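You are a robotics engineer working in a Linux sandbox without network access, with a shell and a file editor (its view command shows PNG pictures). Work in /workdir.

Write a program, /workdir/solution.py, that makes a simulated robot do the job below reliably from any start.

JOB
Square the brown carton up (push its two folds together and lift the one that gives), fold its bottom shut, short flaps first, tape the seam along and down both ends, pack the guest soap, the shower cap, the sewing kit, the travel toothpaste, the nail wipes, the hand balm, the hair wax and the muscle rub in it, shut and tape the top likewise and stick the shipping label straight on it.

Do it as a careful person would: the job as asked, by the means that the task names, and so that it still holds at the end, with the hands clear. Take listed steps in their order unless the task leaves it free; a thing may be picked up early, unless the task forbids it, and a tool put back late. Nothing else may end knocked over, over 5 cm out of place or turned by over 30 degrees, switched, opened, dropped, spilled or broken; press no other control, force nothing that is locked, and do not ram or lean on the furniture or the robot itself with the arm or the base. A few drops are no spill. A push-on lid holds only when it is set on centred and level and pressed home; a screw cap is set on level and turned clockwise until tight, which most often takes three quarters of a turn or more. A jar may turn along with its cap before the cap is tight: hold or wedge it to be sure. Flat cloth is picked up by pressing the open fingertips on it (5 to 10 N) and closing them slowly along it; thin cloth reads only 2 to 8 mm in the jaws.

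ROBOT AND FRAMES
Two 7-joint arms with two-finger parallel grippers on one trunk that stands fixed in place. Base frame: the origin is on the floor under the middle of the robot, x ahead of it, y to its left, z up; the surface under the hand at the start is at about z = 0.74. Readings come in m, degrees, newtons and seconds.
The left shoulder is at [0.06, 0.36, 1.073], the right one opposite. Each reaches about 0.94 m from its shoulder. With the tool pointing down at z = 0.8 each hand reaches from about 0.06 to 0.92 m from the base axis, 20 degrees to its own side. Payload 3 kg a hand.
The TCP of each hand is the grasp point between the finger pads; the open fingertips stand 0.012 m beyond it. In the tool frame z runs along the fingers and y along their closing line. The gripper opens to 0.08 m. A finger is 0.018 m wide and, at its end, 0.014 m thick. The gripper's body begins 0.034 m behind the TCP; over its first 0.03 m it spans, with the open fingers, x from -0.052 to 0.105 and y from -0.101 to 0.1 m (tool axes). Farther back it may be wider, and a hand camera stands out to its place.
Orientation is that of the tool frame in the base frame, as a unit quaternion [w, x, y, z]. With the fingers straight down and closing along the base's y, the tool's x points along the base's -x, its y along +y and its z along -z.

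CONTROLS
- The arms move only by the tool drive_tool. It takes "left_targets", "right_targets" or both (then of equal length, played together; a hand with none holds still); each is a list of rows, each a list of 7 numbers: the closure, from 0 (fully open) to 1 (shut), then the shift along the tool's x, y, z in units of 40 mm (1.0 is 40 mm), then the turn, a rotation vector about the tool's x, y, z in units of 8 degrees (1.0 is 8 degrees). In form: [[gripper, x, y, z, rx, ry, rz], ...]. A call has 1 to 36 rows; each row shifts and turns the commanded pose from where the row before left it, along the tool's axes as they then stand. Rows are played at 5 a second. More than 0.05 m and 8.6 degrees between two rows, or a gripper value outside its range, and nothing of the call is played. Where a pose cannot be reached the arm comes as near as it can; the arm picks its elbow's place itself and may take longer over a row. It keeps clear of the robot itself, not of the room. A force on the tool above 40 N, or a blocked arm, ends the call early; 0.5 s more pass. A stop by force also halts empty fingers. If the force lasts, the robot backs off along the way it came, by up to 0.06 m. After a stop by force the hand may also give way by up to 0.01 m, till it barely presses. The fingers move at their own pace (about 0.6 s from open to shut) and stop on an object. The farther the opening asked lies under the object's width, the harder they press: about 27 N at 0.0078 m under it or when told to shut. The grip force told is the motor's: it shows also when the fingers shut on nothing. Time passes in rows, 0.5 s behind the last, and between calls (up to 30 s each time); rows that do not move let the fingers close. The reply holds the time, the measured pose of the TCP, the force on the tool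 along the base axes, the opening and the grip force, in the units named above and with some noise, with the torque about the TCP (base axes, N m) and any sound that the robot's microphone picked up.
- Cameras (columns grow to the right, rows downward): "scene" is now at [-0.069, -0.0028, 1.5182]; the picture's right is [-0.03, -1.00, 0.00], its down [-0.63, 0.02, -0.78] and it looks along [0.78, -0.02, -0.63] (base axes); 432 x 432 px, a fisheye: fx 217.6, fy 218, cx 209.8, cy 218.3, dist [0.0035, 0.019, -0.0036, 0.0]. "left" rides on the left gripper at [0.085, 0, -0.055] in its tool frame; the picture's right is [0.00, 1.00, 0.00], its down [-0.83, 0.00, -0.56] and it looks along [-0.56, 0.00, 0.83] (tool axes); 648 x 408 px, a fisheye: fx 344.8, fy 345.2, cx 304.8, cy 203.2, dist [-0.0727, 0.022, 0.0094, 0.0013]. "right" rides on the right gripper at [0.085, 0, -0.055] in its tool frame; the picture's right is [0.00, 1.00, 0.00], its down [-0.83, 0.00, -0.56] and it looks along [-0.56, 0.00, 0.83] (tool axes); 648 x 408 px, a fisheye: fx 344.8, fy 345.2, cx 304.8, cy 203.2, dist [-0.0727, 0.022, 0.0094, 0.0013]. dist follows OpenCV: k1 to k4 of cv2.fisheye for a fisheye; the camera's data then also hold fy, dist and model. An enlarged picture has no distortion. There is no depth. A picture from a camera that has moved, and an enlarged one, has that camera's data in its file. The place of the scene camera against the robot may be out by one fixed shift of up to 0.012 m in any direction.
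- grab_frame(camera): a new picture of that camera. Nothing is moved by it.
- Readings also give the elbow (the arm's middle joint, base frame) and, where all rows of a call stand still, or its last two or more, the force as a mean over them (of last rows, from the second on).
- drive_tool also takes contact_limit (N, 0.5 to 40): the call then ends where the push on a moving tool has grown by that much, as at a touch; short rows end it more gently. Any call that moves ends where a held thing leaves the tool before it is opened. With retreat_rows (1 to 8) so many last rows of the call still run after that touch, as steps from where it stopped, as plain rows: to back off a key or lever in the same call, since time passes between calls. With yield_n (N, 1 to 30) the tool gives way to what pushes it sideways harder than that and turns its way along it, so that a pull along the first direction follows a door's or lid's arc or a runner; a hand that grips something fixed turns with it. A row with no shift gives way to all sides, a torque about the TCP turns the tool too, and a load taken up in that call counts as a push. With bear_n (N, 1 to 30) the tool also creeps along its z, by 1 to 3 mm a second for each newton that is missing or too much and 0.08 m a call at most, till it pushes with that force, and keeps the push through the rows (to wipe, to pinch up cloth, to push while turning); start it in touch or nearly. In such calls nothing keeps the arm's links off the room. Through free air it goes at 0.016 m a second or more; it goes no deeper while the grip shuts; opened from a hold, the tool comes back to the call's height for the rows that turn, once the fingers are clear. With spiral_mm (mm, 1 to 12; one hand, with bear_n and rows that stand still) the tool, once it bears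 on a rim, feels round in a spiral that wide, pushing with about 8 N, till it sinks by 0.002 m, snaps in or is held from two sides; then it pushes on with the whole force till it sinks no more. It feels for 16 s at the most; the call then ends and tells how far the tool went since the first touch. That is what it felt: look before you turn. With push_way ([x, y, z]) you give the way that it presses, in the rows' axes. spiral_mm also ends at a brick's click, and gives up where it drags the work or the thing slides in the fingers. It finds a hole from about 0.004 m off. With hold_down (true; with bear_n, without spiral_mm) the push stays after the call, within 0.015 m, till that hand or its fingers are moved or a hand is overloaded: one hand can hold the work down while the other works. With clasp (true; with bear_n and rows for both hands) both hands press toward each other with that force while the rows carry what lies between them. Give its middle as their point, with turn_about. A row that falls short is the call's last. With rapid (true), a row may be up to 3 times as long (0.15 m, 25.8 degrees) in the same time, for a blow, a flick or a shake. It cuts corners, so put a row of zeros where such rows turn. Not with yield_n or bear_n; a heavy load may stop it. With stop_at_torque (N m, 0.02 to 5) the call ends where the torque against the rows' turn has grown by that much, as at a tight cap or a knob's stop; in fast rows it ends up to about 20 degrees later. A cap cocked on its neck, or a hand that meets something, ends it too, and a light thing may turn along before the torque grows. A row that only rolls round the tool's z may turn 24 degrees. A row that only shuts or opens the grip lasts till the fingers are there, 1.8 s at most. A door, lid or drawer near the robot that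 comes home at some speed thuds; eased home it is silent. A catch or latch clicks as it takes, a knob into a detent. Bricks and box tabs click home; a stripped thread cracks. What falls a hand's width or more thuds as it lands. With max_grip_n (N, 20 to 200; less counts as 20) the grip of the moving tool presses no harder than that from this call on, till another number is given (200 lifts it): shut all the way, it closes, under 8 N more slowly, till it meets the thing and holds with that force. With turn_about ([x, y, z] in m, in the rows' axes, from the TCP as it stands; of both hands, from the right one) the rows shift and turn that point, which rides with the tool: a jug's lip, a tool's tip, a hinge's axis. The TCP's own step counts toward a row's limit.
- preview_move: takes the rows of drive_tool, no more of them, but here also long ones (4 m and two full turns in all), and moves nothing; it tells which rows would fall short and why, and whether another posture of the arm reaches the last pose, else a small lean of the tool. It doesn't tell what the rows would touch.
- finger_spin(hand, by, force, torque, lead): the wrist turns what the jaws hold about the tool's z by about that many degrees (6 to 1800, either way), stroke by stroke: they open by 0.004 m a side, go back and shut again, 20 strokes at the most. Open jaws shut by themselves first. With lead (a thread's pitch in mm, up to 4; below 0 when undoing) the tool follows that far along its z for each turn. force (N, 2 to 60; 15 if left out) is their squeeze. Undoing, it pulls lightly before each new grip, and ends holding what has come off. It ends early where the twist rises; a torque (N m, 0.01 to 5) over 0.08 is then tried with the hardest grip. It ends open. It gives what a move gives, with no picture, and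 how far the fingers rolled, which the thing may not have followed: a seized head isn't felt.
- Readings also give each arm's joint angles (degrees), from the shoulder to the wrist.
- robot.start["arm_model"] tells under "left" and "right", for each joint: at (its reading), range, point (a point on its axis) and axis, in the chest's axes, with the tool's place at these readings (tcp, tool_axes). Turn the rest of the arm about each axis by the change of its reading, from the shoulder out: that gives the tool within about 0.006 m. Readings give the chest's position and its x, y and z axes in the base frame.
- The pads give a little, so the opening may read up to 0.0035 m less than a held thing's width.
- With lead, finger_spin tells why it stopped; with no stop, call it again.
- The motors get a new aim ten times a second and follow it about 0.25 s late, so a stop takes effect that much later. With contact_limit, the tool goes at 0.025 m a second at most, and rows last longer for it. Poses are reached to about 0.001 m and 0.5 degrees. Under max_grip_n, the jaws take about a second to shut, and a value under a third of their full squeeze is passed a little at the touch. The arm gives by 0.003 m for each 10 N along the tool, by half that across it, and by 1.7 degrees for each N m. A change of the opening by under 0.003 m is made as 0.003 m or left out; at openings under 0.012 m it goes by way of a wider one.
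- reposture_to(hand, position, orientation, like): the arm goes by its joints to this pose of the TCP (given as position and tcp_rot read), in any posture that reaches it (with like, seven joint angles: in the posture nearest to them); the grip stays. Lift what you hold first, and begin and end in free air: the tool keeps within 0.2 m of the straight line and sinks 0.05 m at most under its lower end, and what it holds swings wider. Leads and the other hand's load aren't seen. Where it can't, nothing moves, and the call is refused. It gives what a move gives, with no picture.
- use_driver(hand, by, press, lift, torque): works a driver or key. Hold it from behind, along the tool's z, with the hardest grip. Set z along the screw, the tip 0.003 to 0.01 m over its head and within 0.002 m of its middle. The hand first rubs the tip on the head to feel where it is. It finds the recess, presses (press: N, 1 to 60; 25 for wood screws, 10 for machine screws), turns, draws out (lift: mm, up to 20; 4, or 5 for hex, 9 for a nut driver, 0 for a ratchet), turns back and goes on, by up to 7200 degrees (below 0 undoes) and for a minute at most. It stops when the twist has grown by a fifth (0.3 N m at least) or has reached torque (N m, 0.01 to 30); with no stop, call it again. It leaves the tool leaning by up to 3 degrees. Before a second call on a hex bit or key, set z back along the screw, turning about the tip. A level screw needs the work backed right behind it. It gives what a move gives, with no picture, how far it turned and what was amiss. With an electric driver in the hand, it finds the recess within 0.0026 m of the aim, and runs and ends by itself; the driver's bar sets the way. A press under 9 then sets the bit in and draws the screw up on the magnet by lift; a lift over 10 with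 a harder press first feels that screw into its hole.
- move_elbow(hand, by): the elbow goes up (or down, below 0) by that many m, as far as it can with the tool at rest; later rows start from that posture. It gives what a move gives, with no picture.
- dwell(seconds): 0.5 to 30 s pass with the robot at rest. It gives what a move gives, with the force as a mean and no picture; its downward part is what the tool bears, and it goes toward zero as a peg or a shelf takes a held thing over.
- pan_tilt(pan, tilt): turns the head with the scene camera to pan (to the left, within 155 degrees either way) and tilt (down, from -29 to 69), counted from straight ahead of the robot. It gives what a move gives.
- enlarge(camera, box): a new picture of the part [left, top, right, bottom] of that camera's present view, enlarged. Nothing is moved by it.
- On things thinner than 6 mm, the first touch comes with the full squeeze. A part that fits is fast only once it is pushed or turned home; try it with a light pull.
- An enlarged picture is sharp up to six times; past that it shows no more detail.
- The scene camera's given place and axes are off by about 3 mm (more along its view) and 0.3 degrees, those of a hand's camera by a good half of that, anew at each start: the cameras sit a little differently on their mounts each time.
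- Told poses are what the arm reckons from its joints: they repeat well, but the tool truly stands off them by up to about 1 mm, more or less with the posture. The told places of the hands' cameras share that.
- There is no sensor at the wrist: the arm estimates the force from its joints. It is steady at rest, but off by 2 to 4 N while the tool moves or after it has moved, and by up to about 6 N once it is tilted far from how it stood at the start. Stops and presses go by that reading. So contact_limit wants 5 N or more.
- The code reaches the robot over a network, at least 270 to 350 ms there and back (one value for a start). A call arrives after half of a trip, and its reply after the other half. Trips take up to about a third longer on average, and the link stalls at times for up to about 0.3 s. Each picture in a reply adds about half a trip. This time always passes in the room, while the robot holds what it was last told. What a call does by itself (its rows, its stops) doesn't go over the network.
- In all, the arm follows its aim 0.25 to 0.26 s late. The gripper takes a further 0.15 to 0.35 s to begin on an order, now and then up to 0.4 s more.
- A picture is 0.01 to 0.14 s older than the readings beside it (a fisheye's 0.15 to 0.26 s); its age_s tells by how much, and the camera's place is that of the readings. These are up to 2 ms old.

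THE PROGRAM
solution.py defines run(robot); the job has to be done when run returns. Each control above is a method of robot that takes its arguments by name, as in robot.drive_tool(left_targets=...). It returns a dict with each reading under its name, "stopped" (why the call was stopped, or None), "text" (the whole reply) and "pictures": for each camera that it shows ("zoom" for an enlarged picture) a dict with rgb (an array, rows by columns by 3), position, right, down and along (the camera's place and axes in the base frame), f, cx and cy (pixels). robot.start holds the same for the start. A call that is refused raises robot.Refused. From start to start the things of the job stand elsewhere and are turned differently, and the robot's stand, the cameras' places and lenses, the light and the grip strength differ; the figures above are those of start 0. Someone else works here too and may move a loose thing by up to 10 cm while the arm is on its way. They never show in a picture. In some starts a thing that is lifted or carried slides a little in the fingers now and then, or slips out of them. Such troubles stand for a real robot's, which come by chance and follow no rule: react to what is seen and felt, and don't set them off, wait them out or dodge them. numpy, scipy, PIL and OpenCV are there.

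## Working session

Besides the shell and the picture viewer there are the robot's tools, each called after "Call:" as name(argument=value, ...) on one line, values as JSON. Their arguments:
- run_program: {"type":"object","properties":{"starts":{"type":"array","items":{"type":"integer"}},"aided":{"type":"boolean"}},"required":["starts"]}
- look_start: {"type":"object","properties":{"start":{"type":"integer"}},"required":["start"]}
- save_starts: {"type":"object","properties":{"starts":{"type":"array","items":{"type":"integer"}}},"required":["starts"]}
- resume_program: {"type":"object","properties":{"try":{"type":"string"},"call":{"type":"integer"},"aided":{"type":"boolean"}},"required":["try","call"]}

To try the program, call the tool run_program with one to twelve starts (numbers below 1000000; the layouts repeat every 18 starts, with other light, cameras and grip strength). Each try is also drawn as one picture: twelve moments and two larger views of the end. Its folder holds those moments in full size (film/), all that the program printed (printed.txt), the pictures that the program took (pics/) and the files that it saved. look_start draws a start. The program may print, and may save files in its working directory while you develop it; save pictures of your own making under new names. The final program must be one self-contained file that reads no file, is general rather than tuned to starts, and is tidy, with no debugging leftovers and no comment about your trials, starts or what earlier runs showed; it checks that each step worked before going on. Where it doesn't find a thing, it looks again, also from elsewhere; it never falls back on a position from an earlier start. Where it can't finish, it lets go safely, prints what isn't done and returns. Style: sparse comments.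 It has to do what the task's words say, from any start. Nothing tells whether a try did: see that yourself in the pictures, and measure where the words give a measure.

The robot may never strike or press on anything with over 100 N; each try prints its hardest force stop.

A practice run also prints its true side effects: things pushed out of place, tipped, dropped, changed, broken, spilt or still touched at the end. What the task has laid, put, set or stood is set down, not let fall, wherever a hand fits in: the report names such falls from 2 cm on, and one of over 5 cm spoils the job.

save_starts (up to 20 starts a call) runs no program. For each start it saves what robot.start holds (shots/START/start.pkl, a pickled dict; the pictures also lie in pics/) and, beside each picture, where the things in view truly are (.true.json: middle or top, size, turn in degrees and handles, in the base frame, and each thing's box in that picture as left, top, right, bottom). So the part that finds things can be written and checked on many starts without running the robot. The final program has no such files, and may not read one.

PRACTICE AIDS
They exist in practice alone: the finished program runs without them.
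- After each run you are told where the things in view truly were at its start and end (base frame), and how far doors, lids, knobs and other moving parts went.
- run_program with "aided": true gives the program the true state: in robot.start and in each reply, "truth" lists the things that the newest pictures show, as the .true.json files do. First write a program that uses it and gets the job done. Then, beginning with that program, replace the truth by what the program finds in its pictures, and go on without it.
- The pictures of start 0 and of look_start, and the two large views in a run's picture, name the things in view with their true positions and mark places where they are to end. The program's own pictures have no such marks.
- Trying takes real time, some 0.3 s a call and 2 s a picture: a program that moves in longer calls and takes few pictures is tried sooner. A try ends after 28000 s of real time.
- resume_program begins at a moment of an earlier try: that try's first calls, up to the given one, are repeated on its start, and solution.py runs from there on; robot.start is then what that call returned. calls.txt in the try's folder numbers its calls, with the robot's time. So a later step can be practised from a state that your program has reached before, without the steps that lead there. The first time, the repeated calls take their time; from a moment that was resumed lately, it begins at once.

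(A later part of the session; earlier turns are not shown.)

View /tmp/m_right.png

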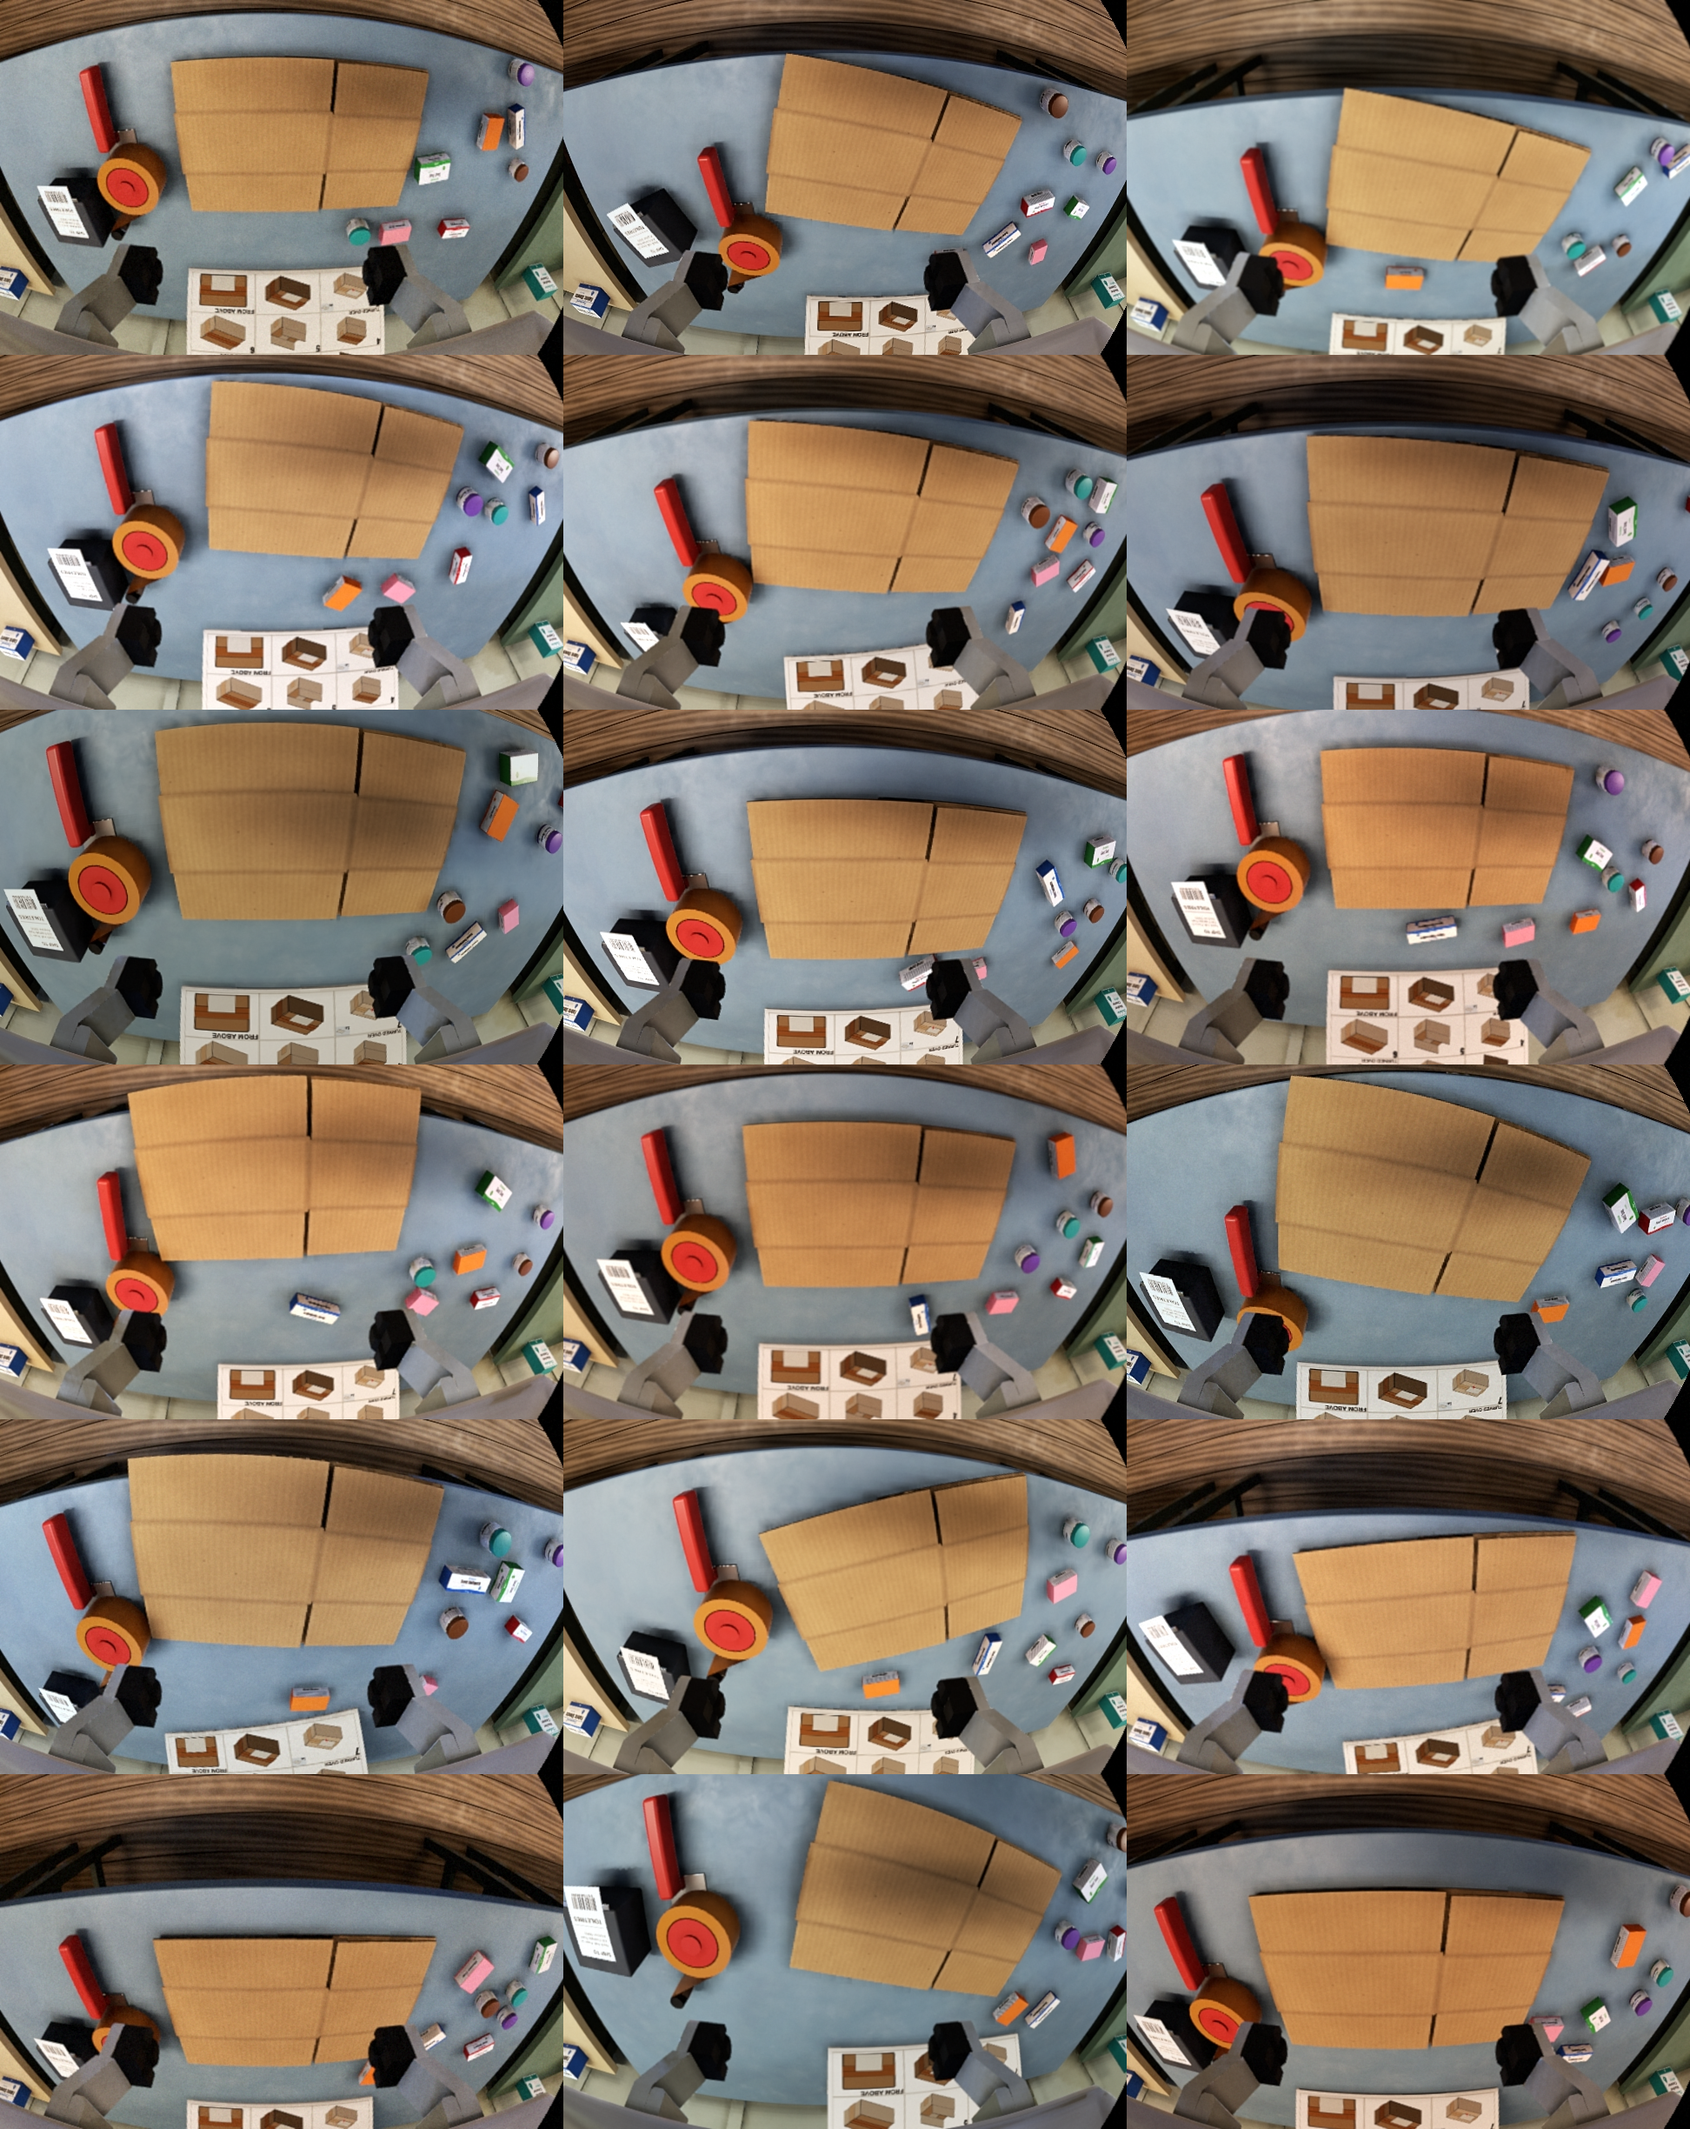

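```bash
mkdir -p /workdir/dev && cd /workdir && cat > dev/base.py <<'E'
import numpy as np, cv2, json, pickle
from scipy.spatial.transform import Rotation as Rot

DOWN = np.array([[-1., 0, 0], [0, 1, 0], [0, 0, -1]])
def rot(axis, deg):
    a = np.array({'x': [1, 0, 0], 'y': [0, 1, 0], 'z': [0, 0, 1]}[axis] if isinstance(axis, str) else axis, float)
    return Rot.from_rotvec(a / np.linalg.norm(a) * np.radians(deg)).as_matrix()
def qmat(q):
    return Rot.from_quat([q[1], q[2], q[3], q[0]]).as_matrix()

class Bot:
    def __init__(s, robot):
        s.r = robot; s.last = robot.start
        s.p = {h: np.array(robot.start[h + '_position']) for h in ('left', 'right')}
        s.R = {h: qmat(robot.start[h + '_tcp_rot']) for h in ('left', 'right')}
        s.g = {h: 0.0 for h in ('left', 'right')}
    def rows(s, h, p, R, g, n):
        p0, R0 = s.p[h], s.R[h]
        rv = Rot.from_matrix(R0.T @ R).as_rotvec()
        out = []; Rc = R0
        for i in range(n):
            d = Rc.T @ ((p - p0) / n)
            out.append([g] + list(d / .04) + list(np.degrees(rv / n) / 8))
            Rc = Rc @ Rot.from_rotvec(rv / n).as_matrix()
        return out
    def move(s, h, p=None, R=None, g=None, step=.04, **kw):
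        p = s.p[h] if p is None else np.array(p, float); R = s.R[h] if R is None else R; g = s.g[h] if g is None else g
        a = np.degrees(np.linalg.norm(Rot.from_matrix(s.R[h].T @ R).as_rotvec()))
        n = int(max(1, np.ceil(np.linalg.norm(p - s.p[h]) / step), np.ceil(a / 8)))
        rows = s.rows(h, p, R, g, n)
        for i in range(0, n, 36):
            o = s.r.drive_tool(**{h + '_targets': [[float(v) for v in r] for r in rows[i:i + 36]]}, **kw)
        s.p[h], s.R[h], s.g[h] = p, R, g; s.last = o
        return o
E
cat dev/base.py > solution.py; cat >> solution.py <<'E'
def run(robot):
    b = Bot(robot)
    o = robot.enlarge(camera='scene', box=[185,145,270,215])
    print(o['text']); print(o.keys()); print({k:v for k,v in o['pictures']['zoom'].items() if k!='rgb'})
    o = b.move('right', [0.80,-0.13,1.0], rot('y',-40)@DOWN)
    print(o['text']); print(o.keys()); print(o['pictures'].keys())
    o = robot.enlarge(camera='right', box=[150,20,500,330])
    o = b.move('right', [0.72,-0.42,0.93], rot('y',34)@DOWN)
    print(o['text'])
    o = b.move('right', [0.74,-0.30,0.86], rot('z',-90)@rot('y',-20)@DOWN)
    print(o['text'])
    o = b.move('right', [0.60,-0.42,0.86], rot('y',-20)@DOWN)
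    print(o['text'])
E
```

```text
(no output)
```

Call:
run_program(starts=[0], aided=true)

```text
start 0: the program ran to its end; ended at 13 s after 6 calls; force stops 0; side effects: none; picture: runs/002_start0/film.png
truly, at the start (base frame, m): brown carton middle [0.705, -0.065, 0.742], turned -90.0 degrees; guest soap middle [0.743, 0.089, 0.753], turned -78.0 degrees; brown carton inside top [0.66, -0.065, 0.818], turned -90.0 degrees; shower cap middle [0.892, 0.056, 0.752], turned -82.0 degrees; sewing kit middle [0.665, 0.206, 0.751], turned -174.0 degrees; travel toothpaste middle [0.646, 0.279, 0.753], turned -151.0 degrees; nail wipes middle [0.892, 0.207, 0.755], turned -92.0 degrees; hand balm middle [0.542, 0.24, 0.758], turned 175.0 degrees; hair wax middle [0.739, 0.333, 0.758], turned 73.0 degrees; muscle rub middle [0.878, -0.027, 0.758], turned 172.0 degrees; shipping label middle [0.795, -0.555, 0.815], turned -90.0 degrees; brown carton back bottom flap middle [0.616, -0.215, 0.751], turned to 0.0 degrees (shut 90.0, open 0.0); brown carton back wall middle [0.705, -0.215, 0.751], turned to 178.0 degrees (shut 90.0, open 0.0); brown carton front bottom flap middle [0.616, -0.065, 0.742], turned to 0.0 degrees (shut 90.0, open 0.0); brown carton left bottom flap middle [0.62, -0.03, 0.748], turned to 0.0 degrees (shut 90.0, open 0.0); brown carton back top flap middle [0.794, -0.215, 0.751], turned to 0.0 degrees (shut 90.0, open 0.0)
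truly, at the end (base frame, m): brown carton middle [0.705, -0.065, 0.742], turned -90.0 degrees; guest soap middle [0.743, 0.089, 0.753], turned -78.0 degrees; brown carton inside top [0.66, -0.065, 0.818], turned -90.0 degrees; shower cap middle [0.892, 0.056, 0.752], turned -82.0 degrees; sewing kit middle [0.665, 0.206, 0.751], turned -174.0 degrees; travel toothpaste middle [0.646, 0.279, 0.753], turned -151.0 degrees; nail wipes middle [0.892, 0.207, 0.755], turned -92.0 degrees; hand balm middle [0.542, 0.24, 0.758], turned 175.0 degrees; hair wax middle [0.739, 0.333, 0.758], turned 73.0 degrees; muscle rub middle [0.878, -0.027, 0.758], turned 172.0 degrees; shipping label middle [0.795, -0.555, 0.815], turned -90.0 degrees; red tape gun middle [0.719, -0.421, 0.769], turned 2.0 degrees; brown carton right bottom flap middle [0.62, -0.25, 0.744], turned to -0.0 degrees (shut 90.0, open 0.0); brown carton right wall middle [0.705, -0.25, 0.744], turned to 2.0 degrees (shut 90.0, open 0.0); brown carton back bottom flap middle [0.616, -0.215, 0.751], turned to 0.0 degrees (shut 90.0, open 0.0); brown carton back wall middle [0.705, -0.215, 0.751], turned to 178.0 degrees (shut 90.0, open 0.0)
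truly, parts that move: brown carton back bottom flap turns from 90 (shut) to 0 (open) degrees: 0 at the start, 0 to 0 on the way, 0 at the end; brown carton back wall turns from 90 (shut) to 0 (open) degrees: 178 at the start, 178 to 178 on the way, 178 at the end; brown carton front bottom flap turns from 90 (shut) to 0 (open) degrees: 0 at the start, 0 to 0 on the way, 0 at the end; brown carton left bottom flap turns from 90 (shut) to 0 (open) degrees: 0 at the start, 0 to 0 on the way, 0 at the end; brown carton back top flap turns from 90 (shut) to 0 (open) degrees: 0 at the start, 0 to 0 on the way, 0 at the end; brown carton front top flap turns from 90 (shut) to 0 (open) degrees: 0 at the start, 0 to 0 on the way, 0 at the end; brown carton left top flap turns from 90 (shut) to 0 (open) degrees: 0 at the start, 0 to 0 on the way, 0 at the end; brown carton left wall turns from 90 (shut) to 0 (open) degrees: 2 at the start, 2 to 2 on the way, 2 at the end
turn about the tool's z of", 'chest position', 'chest axes', 'head pan, tilt', 'truth', 'pictures'])
dict_keys([])
t: 6.0
left_position: [0.5277, 0.2018, 1.0784]
left_tcp_rot: [0.0, 0.0, 1.0, 0.0]
left_force: [-0.5, -1.0, -1.1]
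left_ft_torque: [0.18, -0.13, 0.0]
left_width: 0.08
left_gripper_force: 0.1
left_joint angles: [13.4, -9.5, 5.1, 128.3, 0.9, 61.1, 18.0]
left_elbow: [0.0868, 0.3459, 1.3979]
right_position: [0.7193, -0.4212, 0.9302]
right_tcp_rot: [-0.292, 0.002, 0.956, 0.001]
right_force: [-0.2, -0.9, 0.4]
right_ft_torque: [0.13, 0.11, -0.12]
right_width: 0.08
right_gripper_force: 0.1
right_joint angles: [-6.5, 58.4, 4.3, 46.4, -5.5, 109.3, -3.1]
right_elbow: [0.3709, -0.389, 1.169]
right joints allow a turn about the tool's z of: [130.0, -210.0]
chest position: [0.0, 0.0001, 1.073]
chest axes: [[1.0, -0.0001, 0.0], [0.0001, 1.0, 0.0001], [0.0, -0.0001, 1.0]]
head pan, tilt: [-1.7, 39.0]
t: 9.4
left_position: [0.528, 0.2018, 1.0781]
left_tcp_rot: [0.0, 0.0, 1.0, 0.0]
left_force: [-0.7, -0.9, -0.5]
left_ft_torque: [0.11, -0.09, 0.05]
left_width: 0.08
left_gripper_force: 0.1
left_joint angles: [13.4, -9.4, 5.1, 128.2, 0.9, 61.1, 18.0]
left_elbow: [0.0868, 0.3459, 1.3979]
right_position: [0.7391, -0.301, 0.8601]
right_tcp_rot: [0.123, 0.698, 0.695, -0.122]
right_force: [-1.0, -0.5, 0.3]
right_ft_torque: [0.0, 0.07, 0.1]
right_width: 0.08
right_gripper_force: 0.1
right_joint angles: [23.7, 41.3, -17.6, 92.7, -10.4, 51.3, 107.0]
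right_elbow: [0.315, -0.2749, 1.259]
right joints allow a turn about the tool's z of: [40.0, -340.0]
chest position: [-0.0001, -0.0, 1.073]
chest axes: [[1.0, 0.0, 0.0001], [0.0, 1.0, 0.0002], [-0.0001, -0.0002, 1.0]]
head pan, tilt: [-1.7, 39.0]
t: 12.7
left_position: [0.5283, 0.2023, 1.0779]
left_tcp_rot: [0.0, 0.0, 1.0, 0.0]
left_force: [0.1, 0.7, -0.7]
left_ft_torque: [0.01, 0.02, 0.12]
left_width: 0.08
left_gripper_force: 0.1
left_joint angles: [13.4, -9.4, 5.1, 128.2, 0.9, 61.1, 18.0]
left_elbow: [0.0868, 0.3459, 1.3979]
right_position: [0.5996, -0.4198, 0.8605]
right_tcp_rot: [0.175, -0.001, 0.984, 0.001]
right_force: [0.6, -0.4, -2.0]
right_ft_torque: [0.04, 0.09, -0.2]
right_width: 0.08
right_gripper_force: 0.0
right_joint angles: [-27.6, 18.2, 17.0, 140.6, -21.1, 2.3, 8.5]
right_elbow: [0.225, -0.4191, 1.3491]
right joints allow a turn about the tool's z of: [180.0, -250.0]
chest position: [0.0001, 0.0005, 1.073]
chest axes: [[1.0, 0.0, -0.0001], [0.0, 1.0, -0.0003], [0.0001, 0.0003, 1.0]]
head pan, tilt: [-1.7, 39.0]
```

```bash
cd /workdir; ls -R runs/002_start0; cat runs/002_start0/calls.txt; head -c 2500 runs/002_start0/printed.txt | tail -c 1500
```

```text
runs/002_start0:
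calls.txt
film
film.png
pics
printed.txt
solution.py

runs/002_start0/film:
00_0s.png
01_0s.png
02_6s.png
03_6s.png
04_6s.png
05_6s.png
06_13s.png
07_13s.png
08_13s.png
09_13s.png
10_13s.png
11_13s.png

runs/002_start0/pics:
000_left.json
000_left.png
000_right.json
000_right.png
000_scene.json
000_scene.png
001_zoom.json
001_zoom.png
003_zoom.json
003_zoom.png
1 0.2 s enlarge
2 2.5 s drive_tool
3 2.9 s enlarge
4 6.0 s drive_tool
5 9.4 s drive_tool
6 12.7 s drive_tool
bout the tool's z of: [130.0, -270.0]
chest position: [0.0001, 0.0003, 1.073]
chest axes: [[1.0, 0.0001, 0.0], [-0.0001, 1.0, -0.0001], [0.0, 0.0001, 1.0]]
head pan, tilt: [-1.7, 39.0]
dict_keys(['stopped', 'text', 't', 'left_position', 'left_tcp_rot', 'left_force', 'left_ft_torque', 'left_width', 'left_gripper_force', 'left_joint angles', 'left_elbow', 'right_position', 'right_tcp_rot', 'right_force', 'right_ft_torque', 'right_width', 'right_gripper_force', 'right_joint angles', 'right_elbow', "right joints allow a turn about the tool's z of", 'chest position', 'chest axes', 'head pan, tilt', 'truth', 'pictures'])
dict_keys([])
t: 6.0
left_position: [0.5277, 0.2018, 1.0784]
left_tcp_rot: [0.0, 0.0, 1.0, 0.0]
left_force: [-0.5, -1.0, -1.1]
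left_ft_torque: [0.18, -0.13, 0.0]
left_width: 0.08
left_gripper_force: 0.1
left_joint angles: [13.4, -9.5, 5.1, 128.3, 0.9, 61.1, 18.0]
left_elbow: [0.0868, 0.3459, 1.3979]
right_position: [0.7193, -0.4212, 0.9302]
right_tcp_rot: [-0.292, 0.002, 0.956, 0.001]
right_force: [-0.2, -0.9, 0.4]
right_ft_torque: [0.13, 0.11, -0.12]
right_width: 0.08
right_gripper_force: 0.1
right_joint angles: [-6.5, 58.4, 4.3, 46.4, -5.5, 109.3, -3.1]
right_elbow: [0.3709, -0.389, 1.169]
right joints allow a turn about the tool's z of: [130.0, -210.0]
chest position: [0.0, 0.0001, 1.073]
chest axes: [[1.0, -0.0001, 0.0], [0.0001, 1.0, 0.0001], [0.0, -0.0001, 1.0]]
head pan, tilt: [-1.7, 39.0]
t: 9.4
left_position: [0.528, 0.2018, 1.0781]
left_tcp_rot: [0.0, 0.0
```

View /workdir/runs/002_start0/film.png

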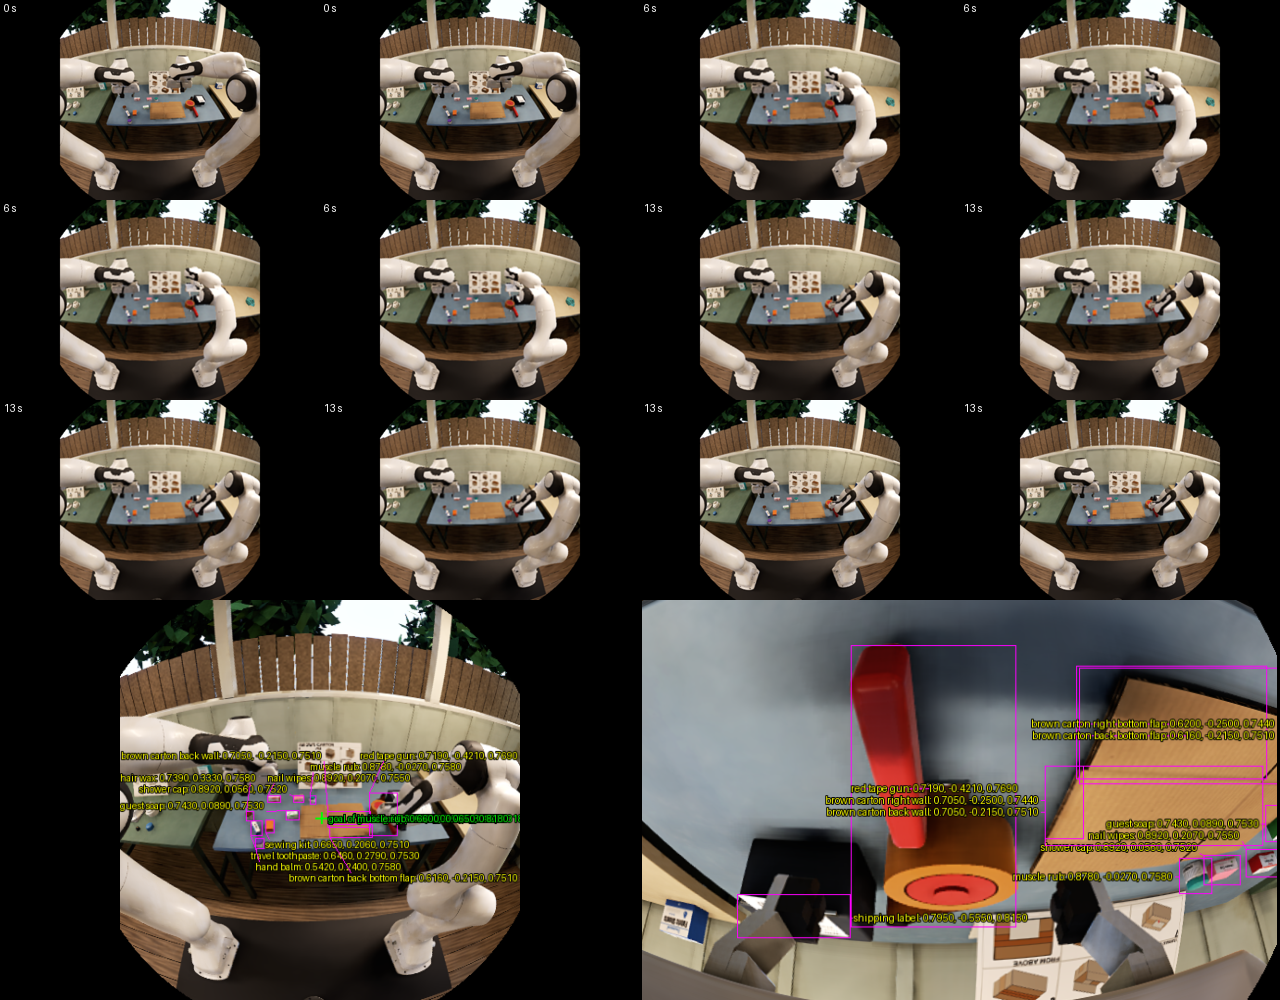

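View /workdir/runs/002_start0/pics/001_zoom.png

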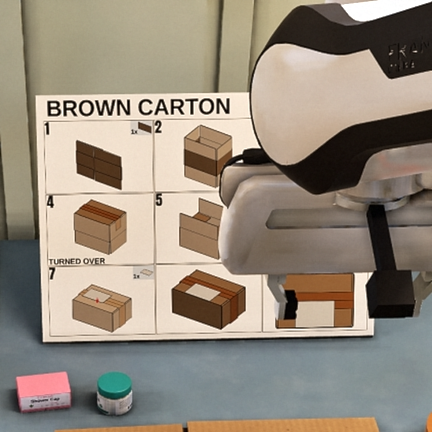

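View /workdir/runs/002_start0/pics/003_zoom.png

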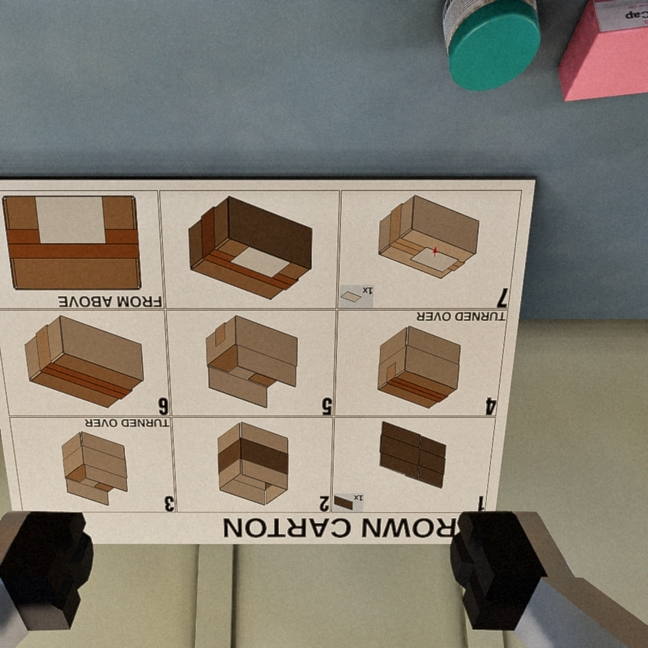

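```bash
cd /workdir && cat dev/base.py > solution.py; cat >> solution.py <<'E'
def run(robot):
    b = Bot(robot)
    b.move('right', [0.85,-0.13,0.98], rot('y',-45)@DOWN)
    robot.grab_frame(camera='right')
    robot.enlarge(camera='right', box=[130,90,330,290])
    robot.enlarge(camera='right', box=[280,90,480,290])
    b.move('right', [0.76,-0.42,0.93], rot('y',25)@DOWN)
    robot.grab_frame(camera='right')
    b.move('right', [0.76,-0.45,0.90], rot('z',-90)@rot('y',-25)@DOWN)
    b.move('right', [0.76,-0.33,0.84], rot('z',-90)@rot('y',-25)@DOWN)
    robot.grab_frame(camera='right')
    b.move('right', [0.76,-0.45,0.92], rot('z',-90)@rot('y',-25)@DOWN)
    robot.grab_frame(camera='right')
    b.move('right', [0.72,-0.47,0.93], DOWN)
    b.move('right', [0.72,-0.47,0.90], rot('z',90)@rot('y',-10)@DOWN)
    robot.grab_frame(camera='right')
    b.move('right', [0.72,-0.47,0.93], DOWN)
    b.move('right', [0.68,-0.555,0.87], rot('y',-25)@DOWN)
    robot.grab_frame(camera='right')
    b.move('right', [0.68,-0.555,0.80], rot('y',-45)@DOWN)
    robot.grab_frame(camera='right')
    b.move('right', [0.68,-0.555,0.95], rot('y',-45)@DOWN)
    b.move('right', [0.58,-0.35,0.95], rot('y',-30)@DOWN)
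    b.move('right', [0.57,-0.35,0.80], rot('y',-40)@DOWN)
    robot.grab_frame(camera='right')
E
```

```text
(no output)
```

Call:
run_program(starts=[0], aided=true)

```text
start 0: the program ran to its end; ended at 39 s after 23 calls; force stops 0; side effects: none; picture: runs/003_start0/film.png
truly, at the start (base frame, m): brown carton middle [0.705, -0.065, 0.742], turned -90.0 degrees; guest soap middle [0.743, 0.089, 0.753], turned -78.0 degrees; brown carton inside top [0.66, -0.065, 0.818], turned -90.0 degrees; shower cap middle [0.892, 0.056, 0.752], turned -82.0 degrees; sewing kit middle [0.665, 0.206, 0.751], turned -174.0 degrees; travel toothpaste middle [0.646, 0.279, 0.753], turned -151.0 degrees; nail wipes middle [0.892, 0.207, 0.755], turned -92.0 degrees; hand balm middle [0.542, 0.24, 0.758], turned 175.0 degrees; hair wax middle [0.739, 0.333, 0.758], turned 73.0 degrees; muscle rub middle [0.878, -0.027, 0.758], turned 172.0 degrees; shipping label middle [0.795, -0.555, 0.815], turned -90.0 degrees; brown carton back bottom flap middle [0.616, -0.215, 0.751], turned to 0.0 degrees (shut 90.0, open 0.0); brown carton back wall middle [0.705, -0.215, 0.751], turned to 178.0 degrees (shut 90.0, open 0.0); brown carton front bottom flap middle [0.616, -0.065, 0.742], turned to 0.0 degrees (shut 90.0, open 0.0); brown carton left bottom flap middle [0.62, -0.03, 0.748], turned to 0.0 degrees (shut 90.0, open 0.0); brown carton back top flap middle [0.794, -0.215, 0.751], turned to 0.0 degrees (shut 90.0, open 0.0)
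truly, at the end (base frame, m): brown carton middle [0.705, -0.065, 0.742], turned -90.0 degrees; guest soap middle [0.743, 0.089, 0.753], turned -78.0 degrees; brown carton inside top [0.66, -0.065, 0.818], turned -90.0 degrees; shower cap middle [0.892, 0.056, 0.752], turned -82.0 degrees; sewing kit middle [0.665, 0.206, 0.751], turned -174.0 degrees; travel toothpaste middle [0.646, 0.279, 0.753], turned -151.0 degrees; nail wipes middle [0.892, 0.207, 0.755], turned -92.0 degrees; hand balm middle [0.542, 0.24, 0.758], turned 175.0 degrees; hair wax middle [0.739, 0.333, 0.758], turned 73.0 degrees; muscle rub middle [0.878, -0.027, 0.758], turned 172.0 degrees; shipping label middle [0.795, -0.555, 0.815], turned -90.0 degrees; brown carton right bottom flap middle [0.62, -0.25, 0.744], turned to -0.0 degrees (shut 90.0, open 0.0); brown carton back bottom flap middle [0.616, -0.215, 0.751], turned to 0.0 degrees (shut 90.0, open 0.0); brown carton right wall middle [0.705, -0.25, 0.744], turned to 2.0 degrees (shut 90.0, open 0.0); red tape gun middle [0.719, -0.421, 0.769], turned 2.0 degrees; brown carton back wall middle [0.705, -0.215, 0.751], turned to 178.0 degrees (shut 90.0, open 0.0)
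truly, parts that move: brown carton back bottom flap turns from 90 (shut) to 0 (open) degrees: 0 at the start, 0 to 0 on the way, 0 at the end; brown carton back wall turns from 90 (shut) to 0 (open) degrees: 178 at the start, 178 to 178 on the way, 178 at the end; brown carton front bottom flap turns from 90 (shut) to 0 (open) degrees: 0 at the start, 0 to 0 on the way, 0 at the end; brown carton left bottom flap turns from 90 (shut) to 0 (open) degrees: 0 at the start, 0 to 0 on the way, 0 at the end; brown carton back top flap turns from 90 (shut) to 0 (open) degrees: 0 at the start, 0 to 0 on the way, 0 at the end; brown carton front top flap turns from 90 (shut) to 0 (open) degrees: 0 at the start, 0 to 0 on the way, 0 at the end; brown carton left top flap turns from 90 (shut) to 0 (open) degrees: 0 at the start, 0 to 0 on the way, 0 at the end; brown carton right top flap turns from 90 (shut) to 0 (open) degrees: -0 at the start, -0 to -0 on the way, -0 at the end
```

```bash
cd /workdir && cat > dev/mont.py <<'E'
import sys, cv2, numpy as np, glob, os
# usage: mont.py out cols scale files...  (hand pictures are turned upright)
def mont(out, cols, scale, files, flip=True):
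    ims=[]
    for f in files:
        im=cv2.imread(f)
        b=os.path.basename(f)
        if flip and ('left' in b or 'right' in b): im=cv2.rotate(im,cv2.ROTATE_180)
        im=cv2.resize(im,None,fx=scale,fy=scale,interpolation=cv2.INTER_AREA if scale<1 else cv2.INTER_CUBIC)
        cv2.putText(im,b[:-4],(3,14),0,0.45,(0,255,255),1)
        ims.append(im)
    h=max(i.shape[0] for i in ims); w=max(i.shape[1] for i in ims)
    rows=(len(ims)+cols-1)//cols
    M=np.zeros((h*rows,w*cols,3),np.uint8)
    for k,i in enumerate(ims):
        M[(k//cols)*h:(k//cols)*h+i.shape[0],(k%cols)*w:(k%cols)*w+i.shape[1]]=i
    cv2.imwrite(out,M)
if __name__=='__main__':
    mont(sys.argv[1],int(sys.argv[2]),float(sys.argv[3]),sys.argv[4:])
E
ls runs/003_start0/pics/*.png; python3 dev/mont.py /tmp/a.png 2 1 $(ls runs/003_start0/pics/*_right.png | tail -n 7); python3 - <<'E'
import cv2,numpy as np,glob
f=sorted(glob.glob('/workdir/runs/003_start0/pics/*zoom.png'))
cv2.imwrite('/tmp/b.png',cv2.rotate(np.hstack([cv2.imread(x) for x in f]),cv2.ROTATE_180))
E
```

```text
runs/003_start0/pics/000_left.png
runs/003_start0/pics/000_right.png
runs/003_start0/pics/000_scene.png
runs/003_start0/pics/002_right.png
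runs/003_start0/pics/003_zoom.png
runs/003_start0/pics/004_zoom.png
runs/003_start0/pics/007_right.png
runs/003_start0/pics/011_right.png
runs/003_start0/pics/013_right.png
runs/003_start0/pics/017_right.png
runs/003_start0/pics/021_right.png
runs/003_start0/pics/023_right.png
runs/003_start0/pics/029_right.png
```

View /tmp/a.png

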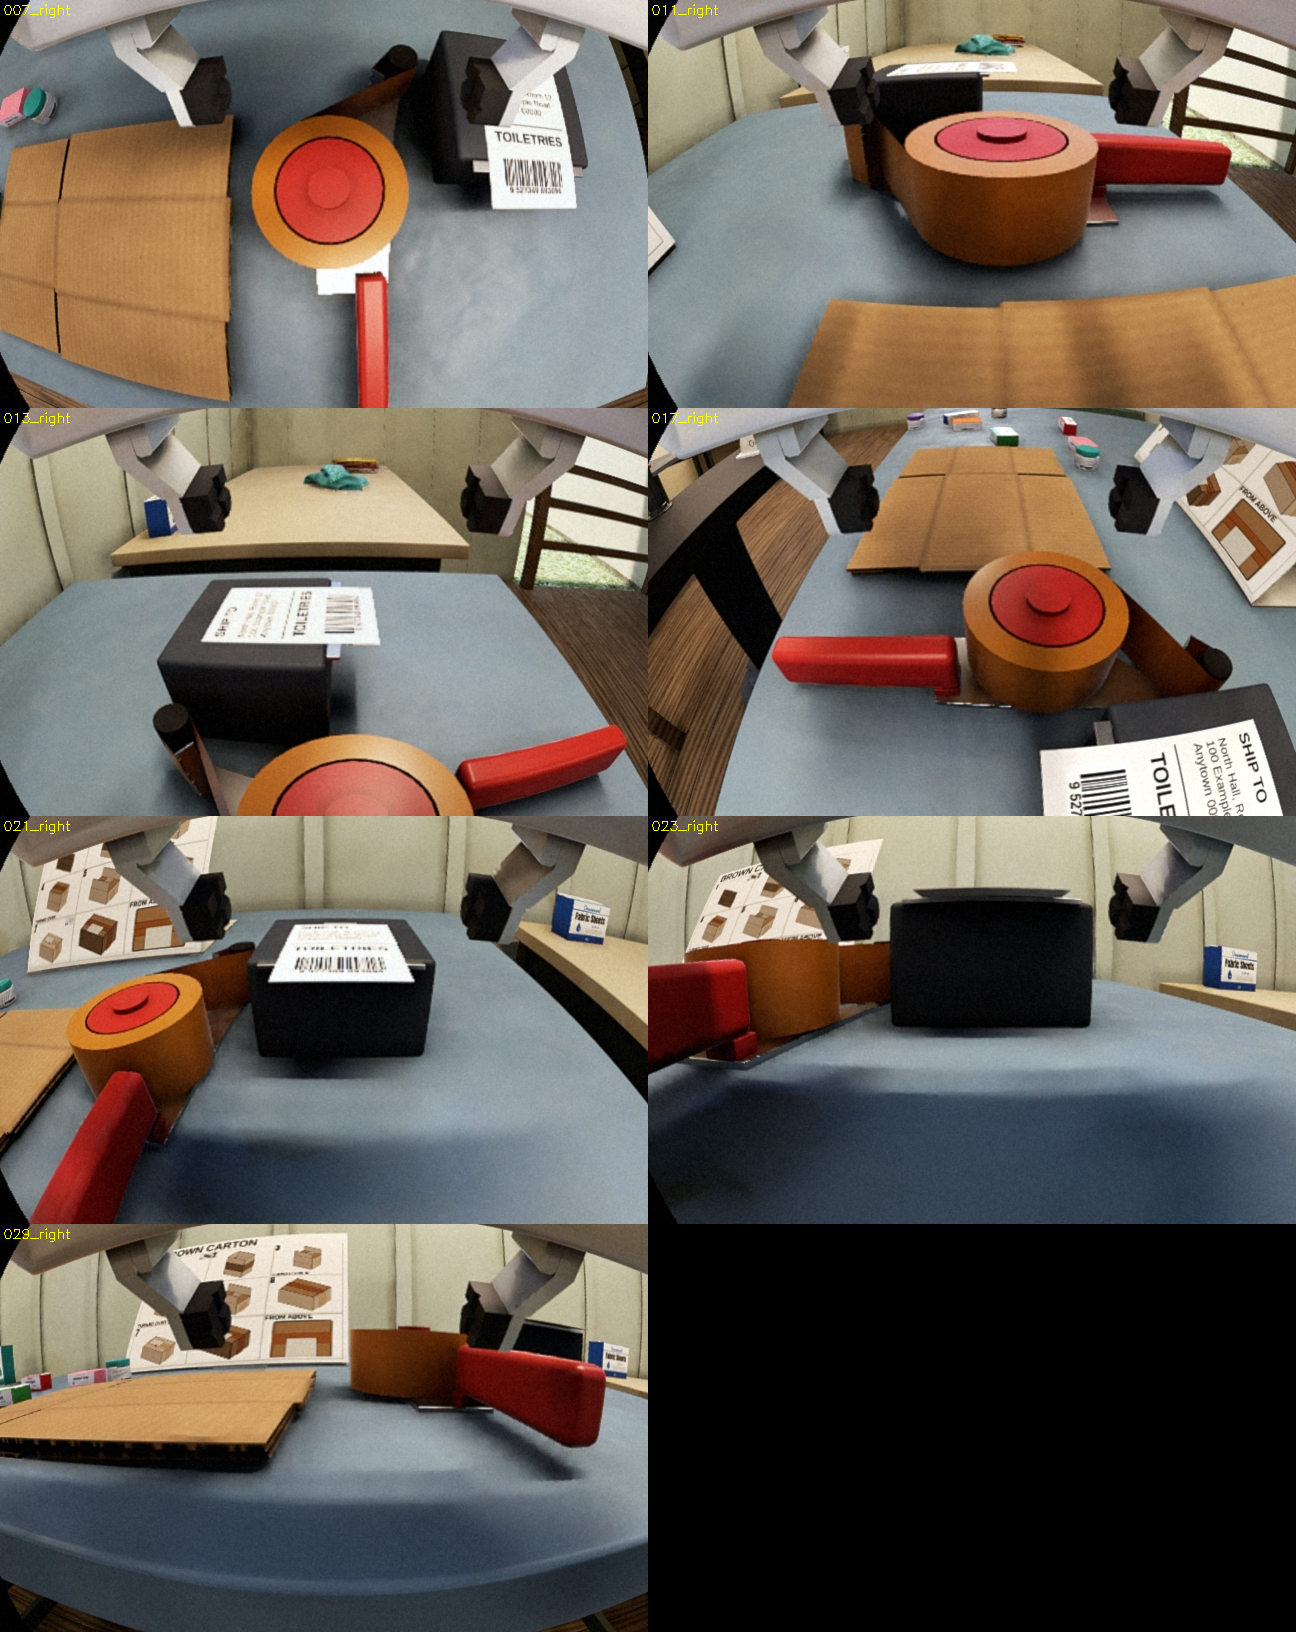

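View /tmp/b.png

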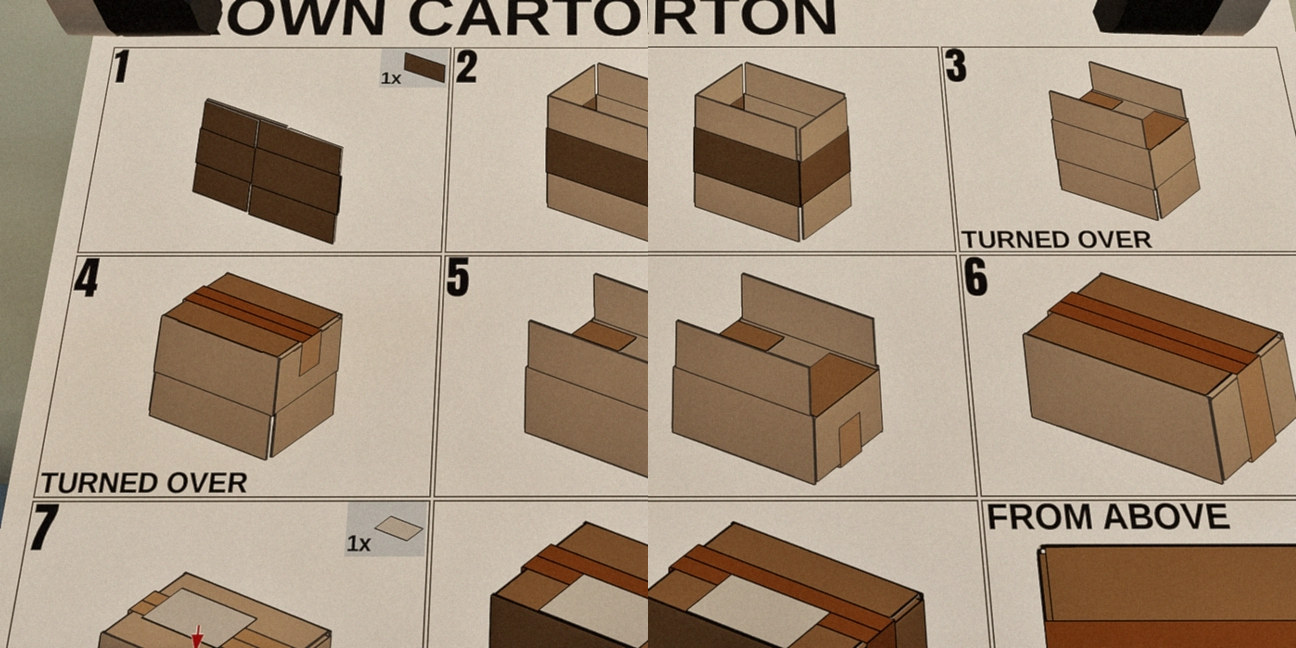

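```bash
cd /workdir && cat >> dev/base.py <<'E'

def project(pic, P):
    d = np.asarray(P, float) - pic['position']
    x, y, z = d @ pic['right'], d @ pic['down'], d @ pic['along']
    if pic.get('model') == 'fisheye':
        r = np.hypot(x, y) + 1e-12
        t = np.arctan2(r, z); k = pic['dist']
        s = t * (1 + k[0] * t**2 + k[1] * t**4 + k[2] * t**6 + k[3] * t**8) / r
    else:
        s = 1 / z
    return np.stack([pic['cx'] + pic['f'] * x * s, pic['cy'] + pic.get('fy', pic['f']) * y * s], -1)
def ray(pic, uv):
    uv = np.asarray(uv, float)
    x = (uv[..., 0] - pic['cx']) / pic['f']; y = (uv[..., 1] - pic['cy']) / pic.get('fy', pic['f'])
    if pic.get('model') == 'fisheye':
        td = np.hypot(x, y) + 1e-12; t = td.copy(); k = pic['dist']
        for _ in range(8):
            t = t - (t * (1 + k[0] * t**2 + k[1] * t**4 + k[2] * t**6 + k[3] * t**8) - td) / (1 + 3 * k[0] * t**2 + 5 * k[1] * t**4 + 7 * k[2] * t**6 + 9 * k[3] * t**8)
        x, y, z = x / td * np.sin(t), y / td * np.sin(t), np.cos(t)
    else:
        z = np.ones_like(x)
    d = x[..., None] * pic['right'] + y[..., None] * pic['down'] + z[..., None] * pic['along']
    return d / np.linalg.norm(d, axis=-1, keepdims=True)
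def zoom_at(robot, cam, pic, P, half):
    u, v = project(pic, P); h, w = pic['rgb'].shape[:2]
    u = np.clip(u, half, w - half); v = np.clip(v, half, h - half)
    return robot.enlarge(camera=cam, box=[int(u - half), int(v - half), int(u + half), int(v + half)])
E
cat dev/base.py > solution.py; cat >> solution.py <<'E'
def run(robot):
    b = Bot(robot)
    N=[0.85,-0.46,0.775]
    def look(P,half):
        pic=robot.grab_frame(camera='right')['pictures']['right']
        print(b.last['right_position'], b.last['right_tcp_rot'])
        zoom_at(robot,'right',pic,P,half)
    b.move('right', [0.92,-0.46,0.93], rot('y',-10)@DOWN)
    b.move('right', [0.93,-0.46,0.87], rot('y',-10)@DOWN)
    look(N,80)
    b.move('right', [0.88,-0.42,0.92], rot('z',-90)@rot('y',-10)@DOWN)
    b.move('right', [0.87,-0.40,0.84], rot('z',-90)@rot('y',-10)@DOWN)
    look(N,80)
    b.move('right', [0.87,-0.40,0.92], rot('z',-90)@rot('y',-10)@DOWN)
    b.move('right', [0.80,-0.43,0.92], rot('y',-10)@DOWN)
    look(N,60)
    b.move('right', [0.80,-0.43,0.95], rot('y',0)@DOWN)
    look([0.72,-0.42,0.78],200)
E
```

```text
(no output)
```

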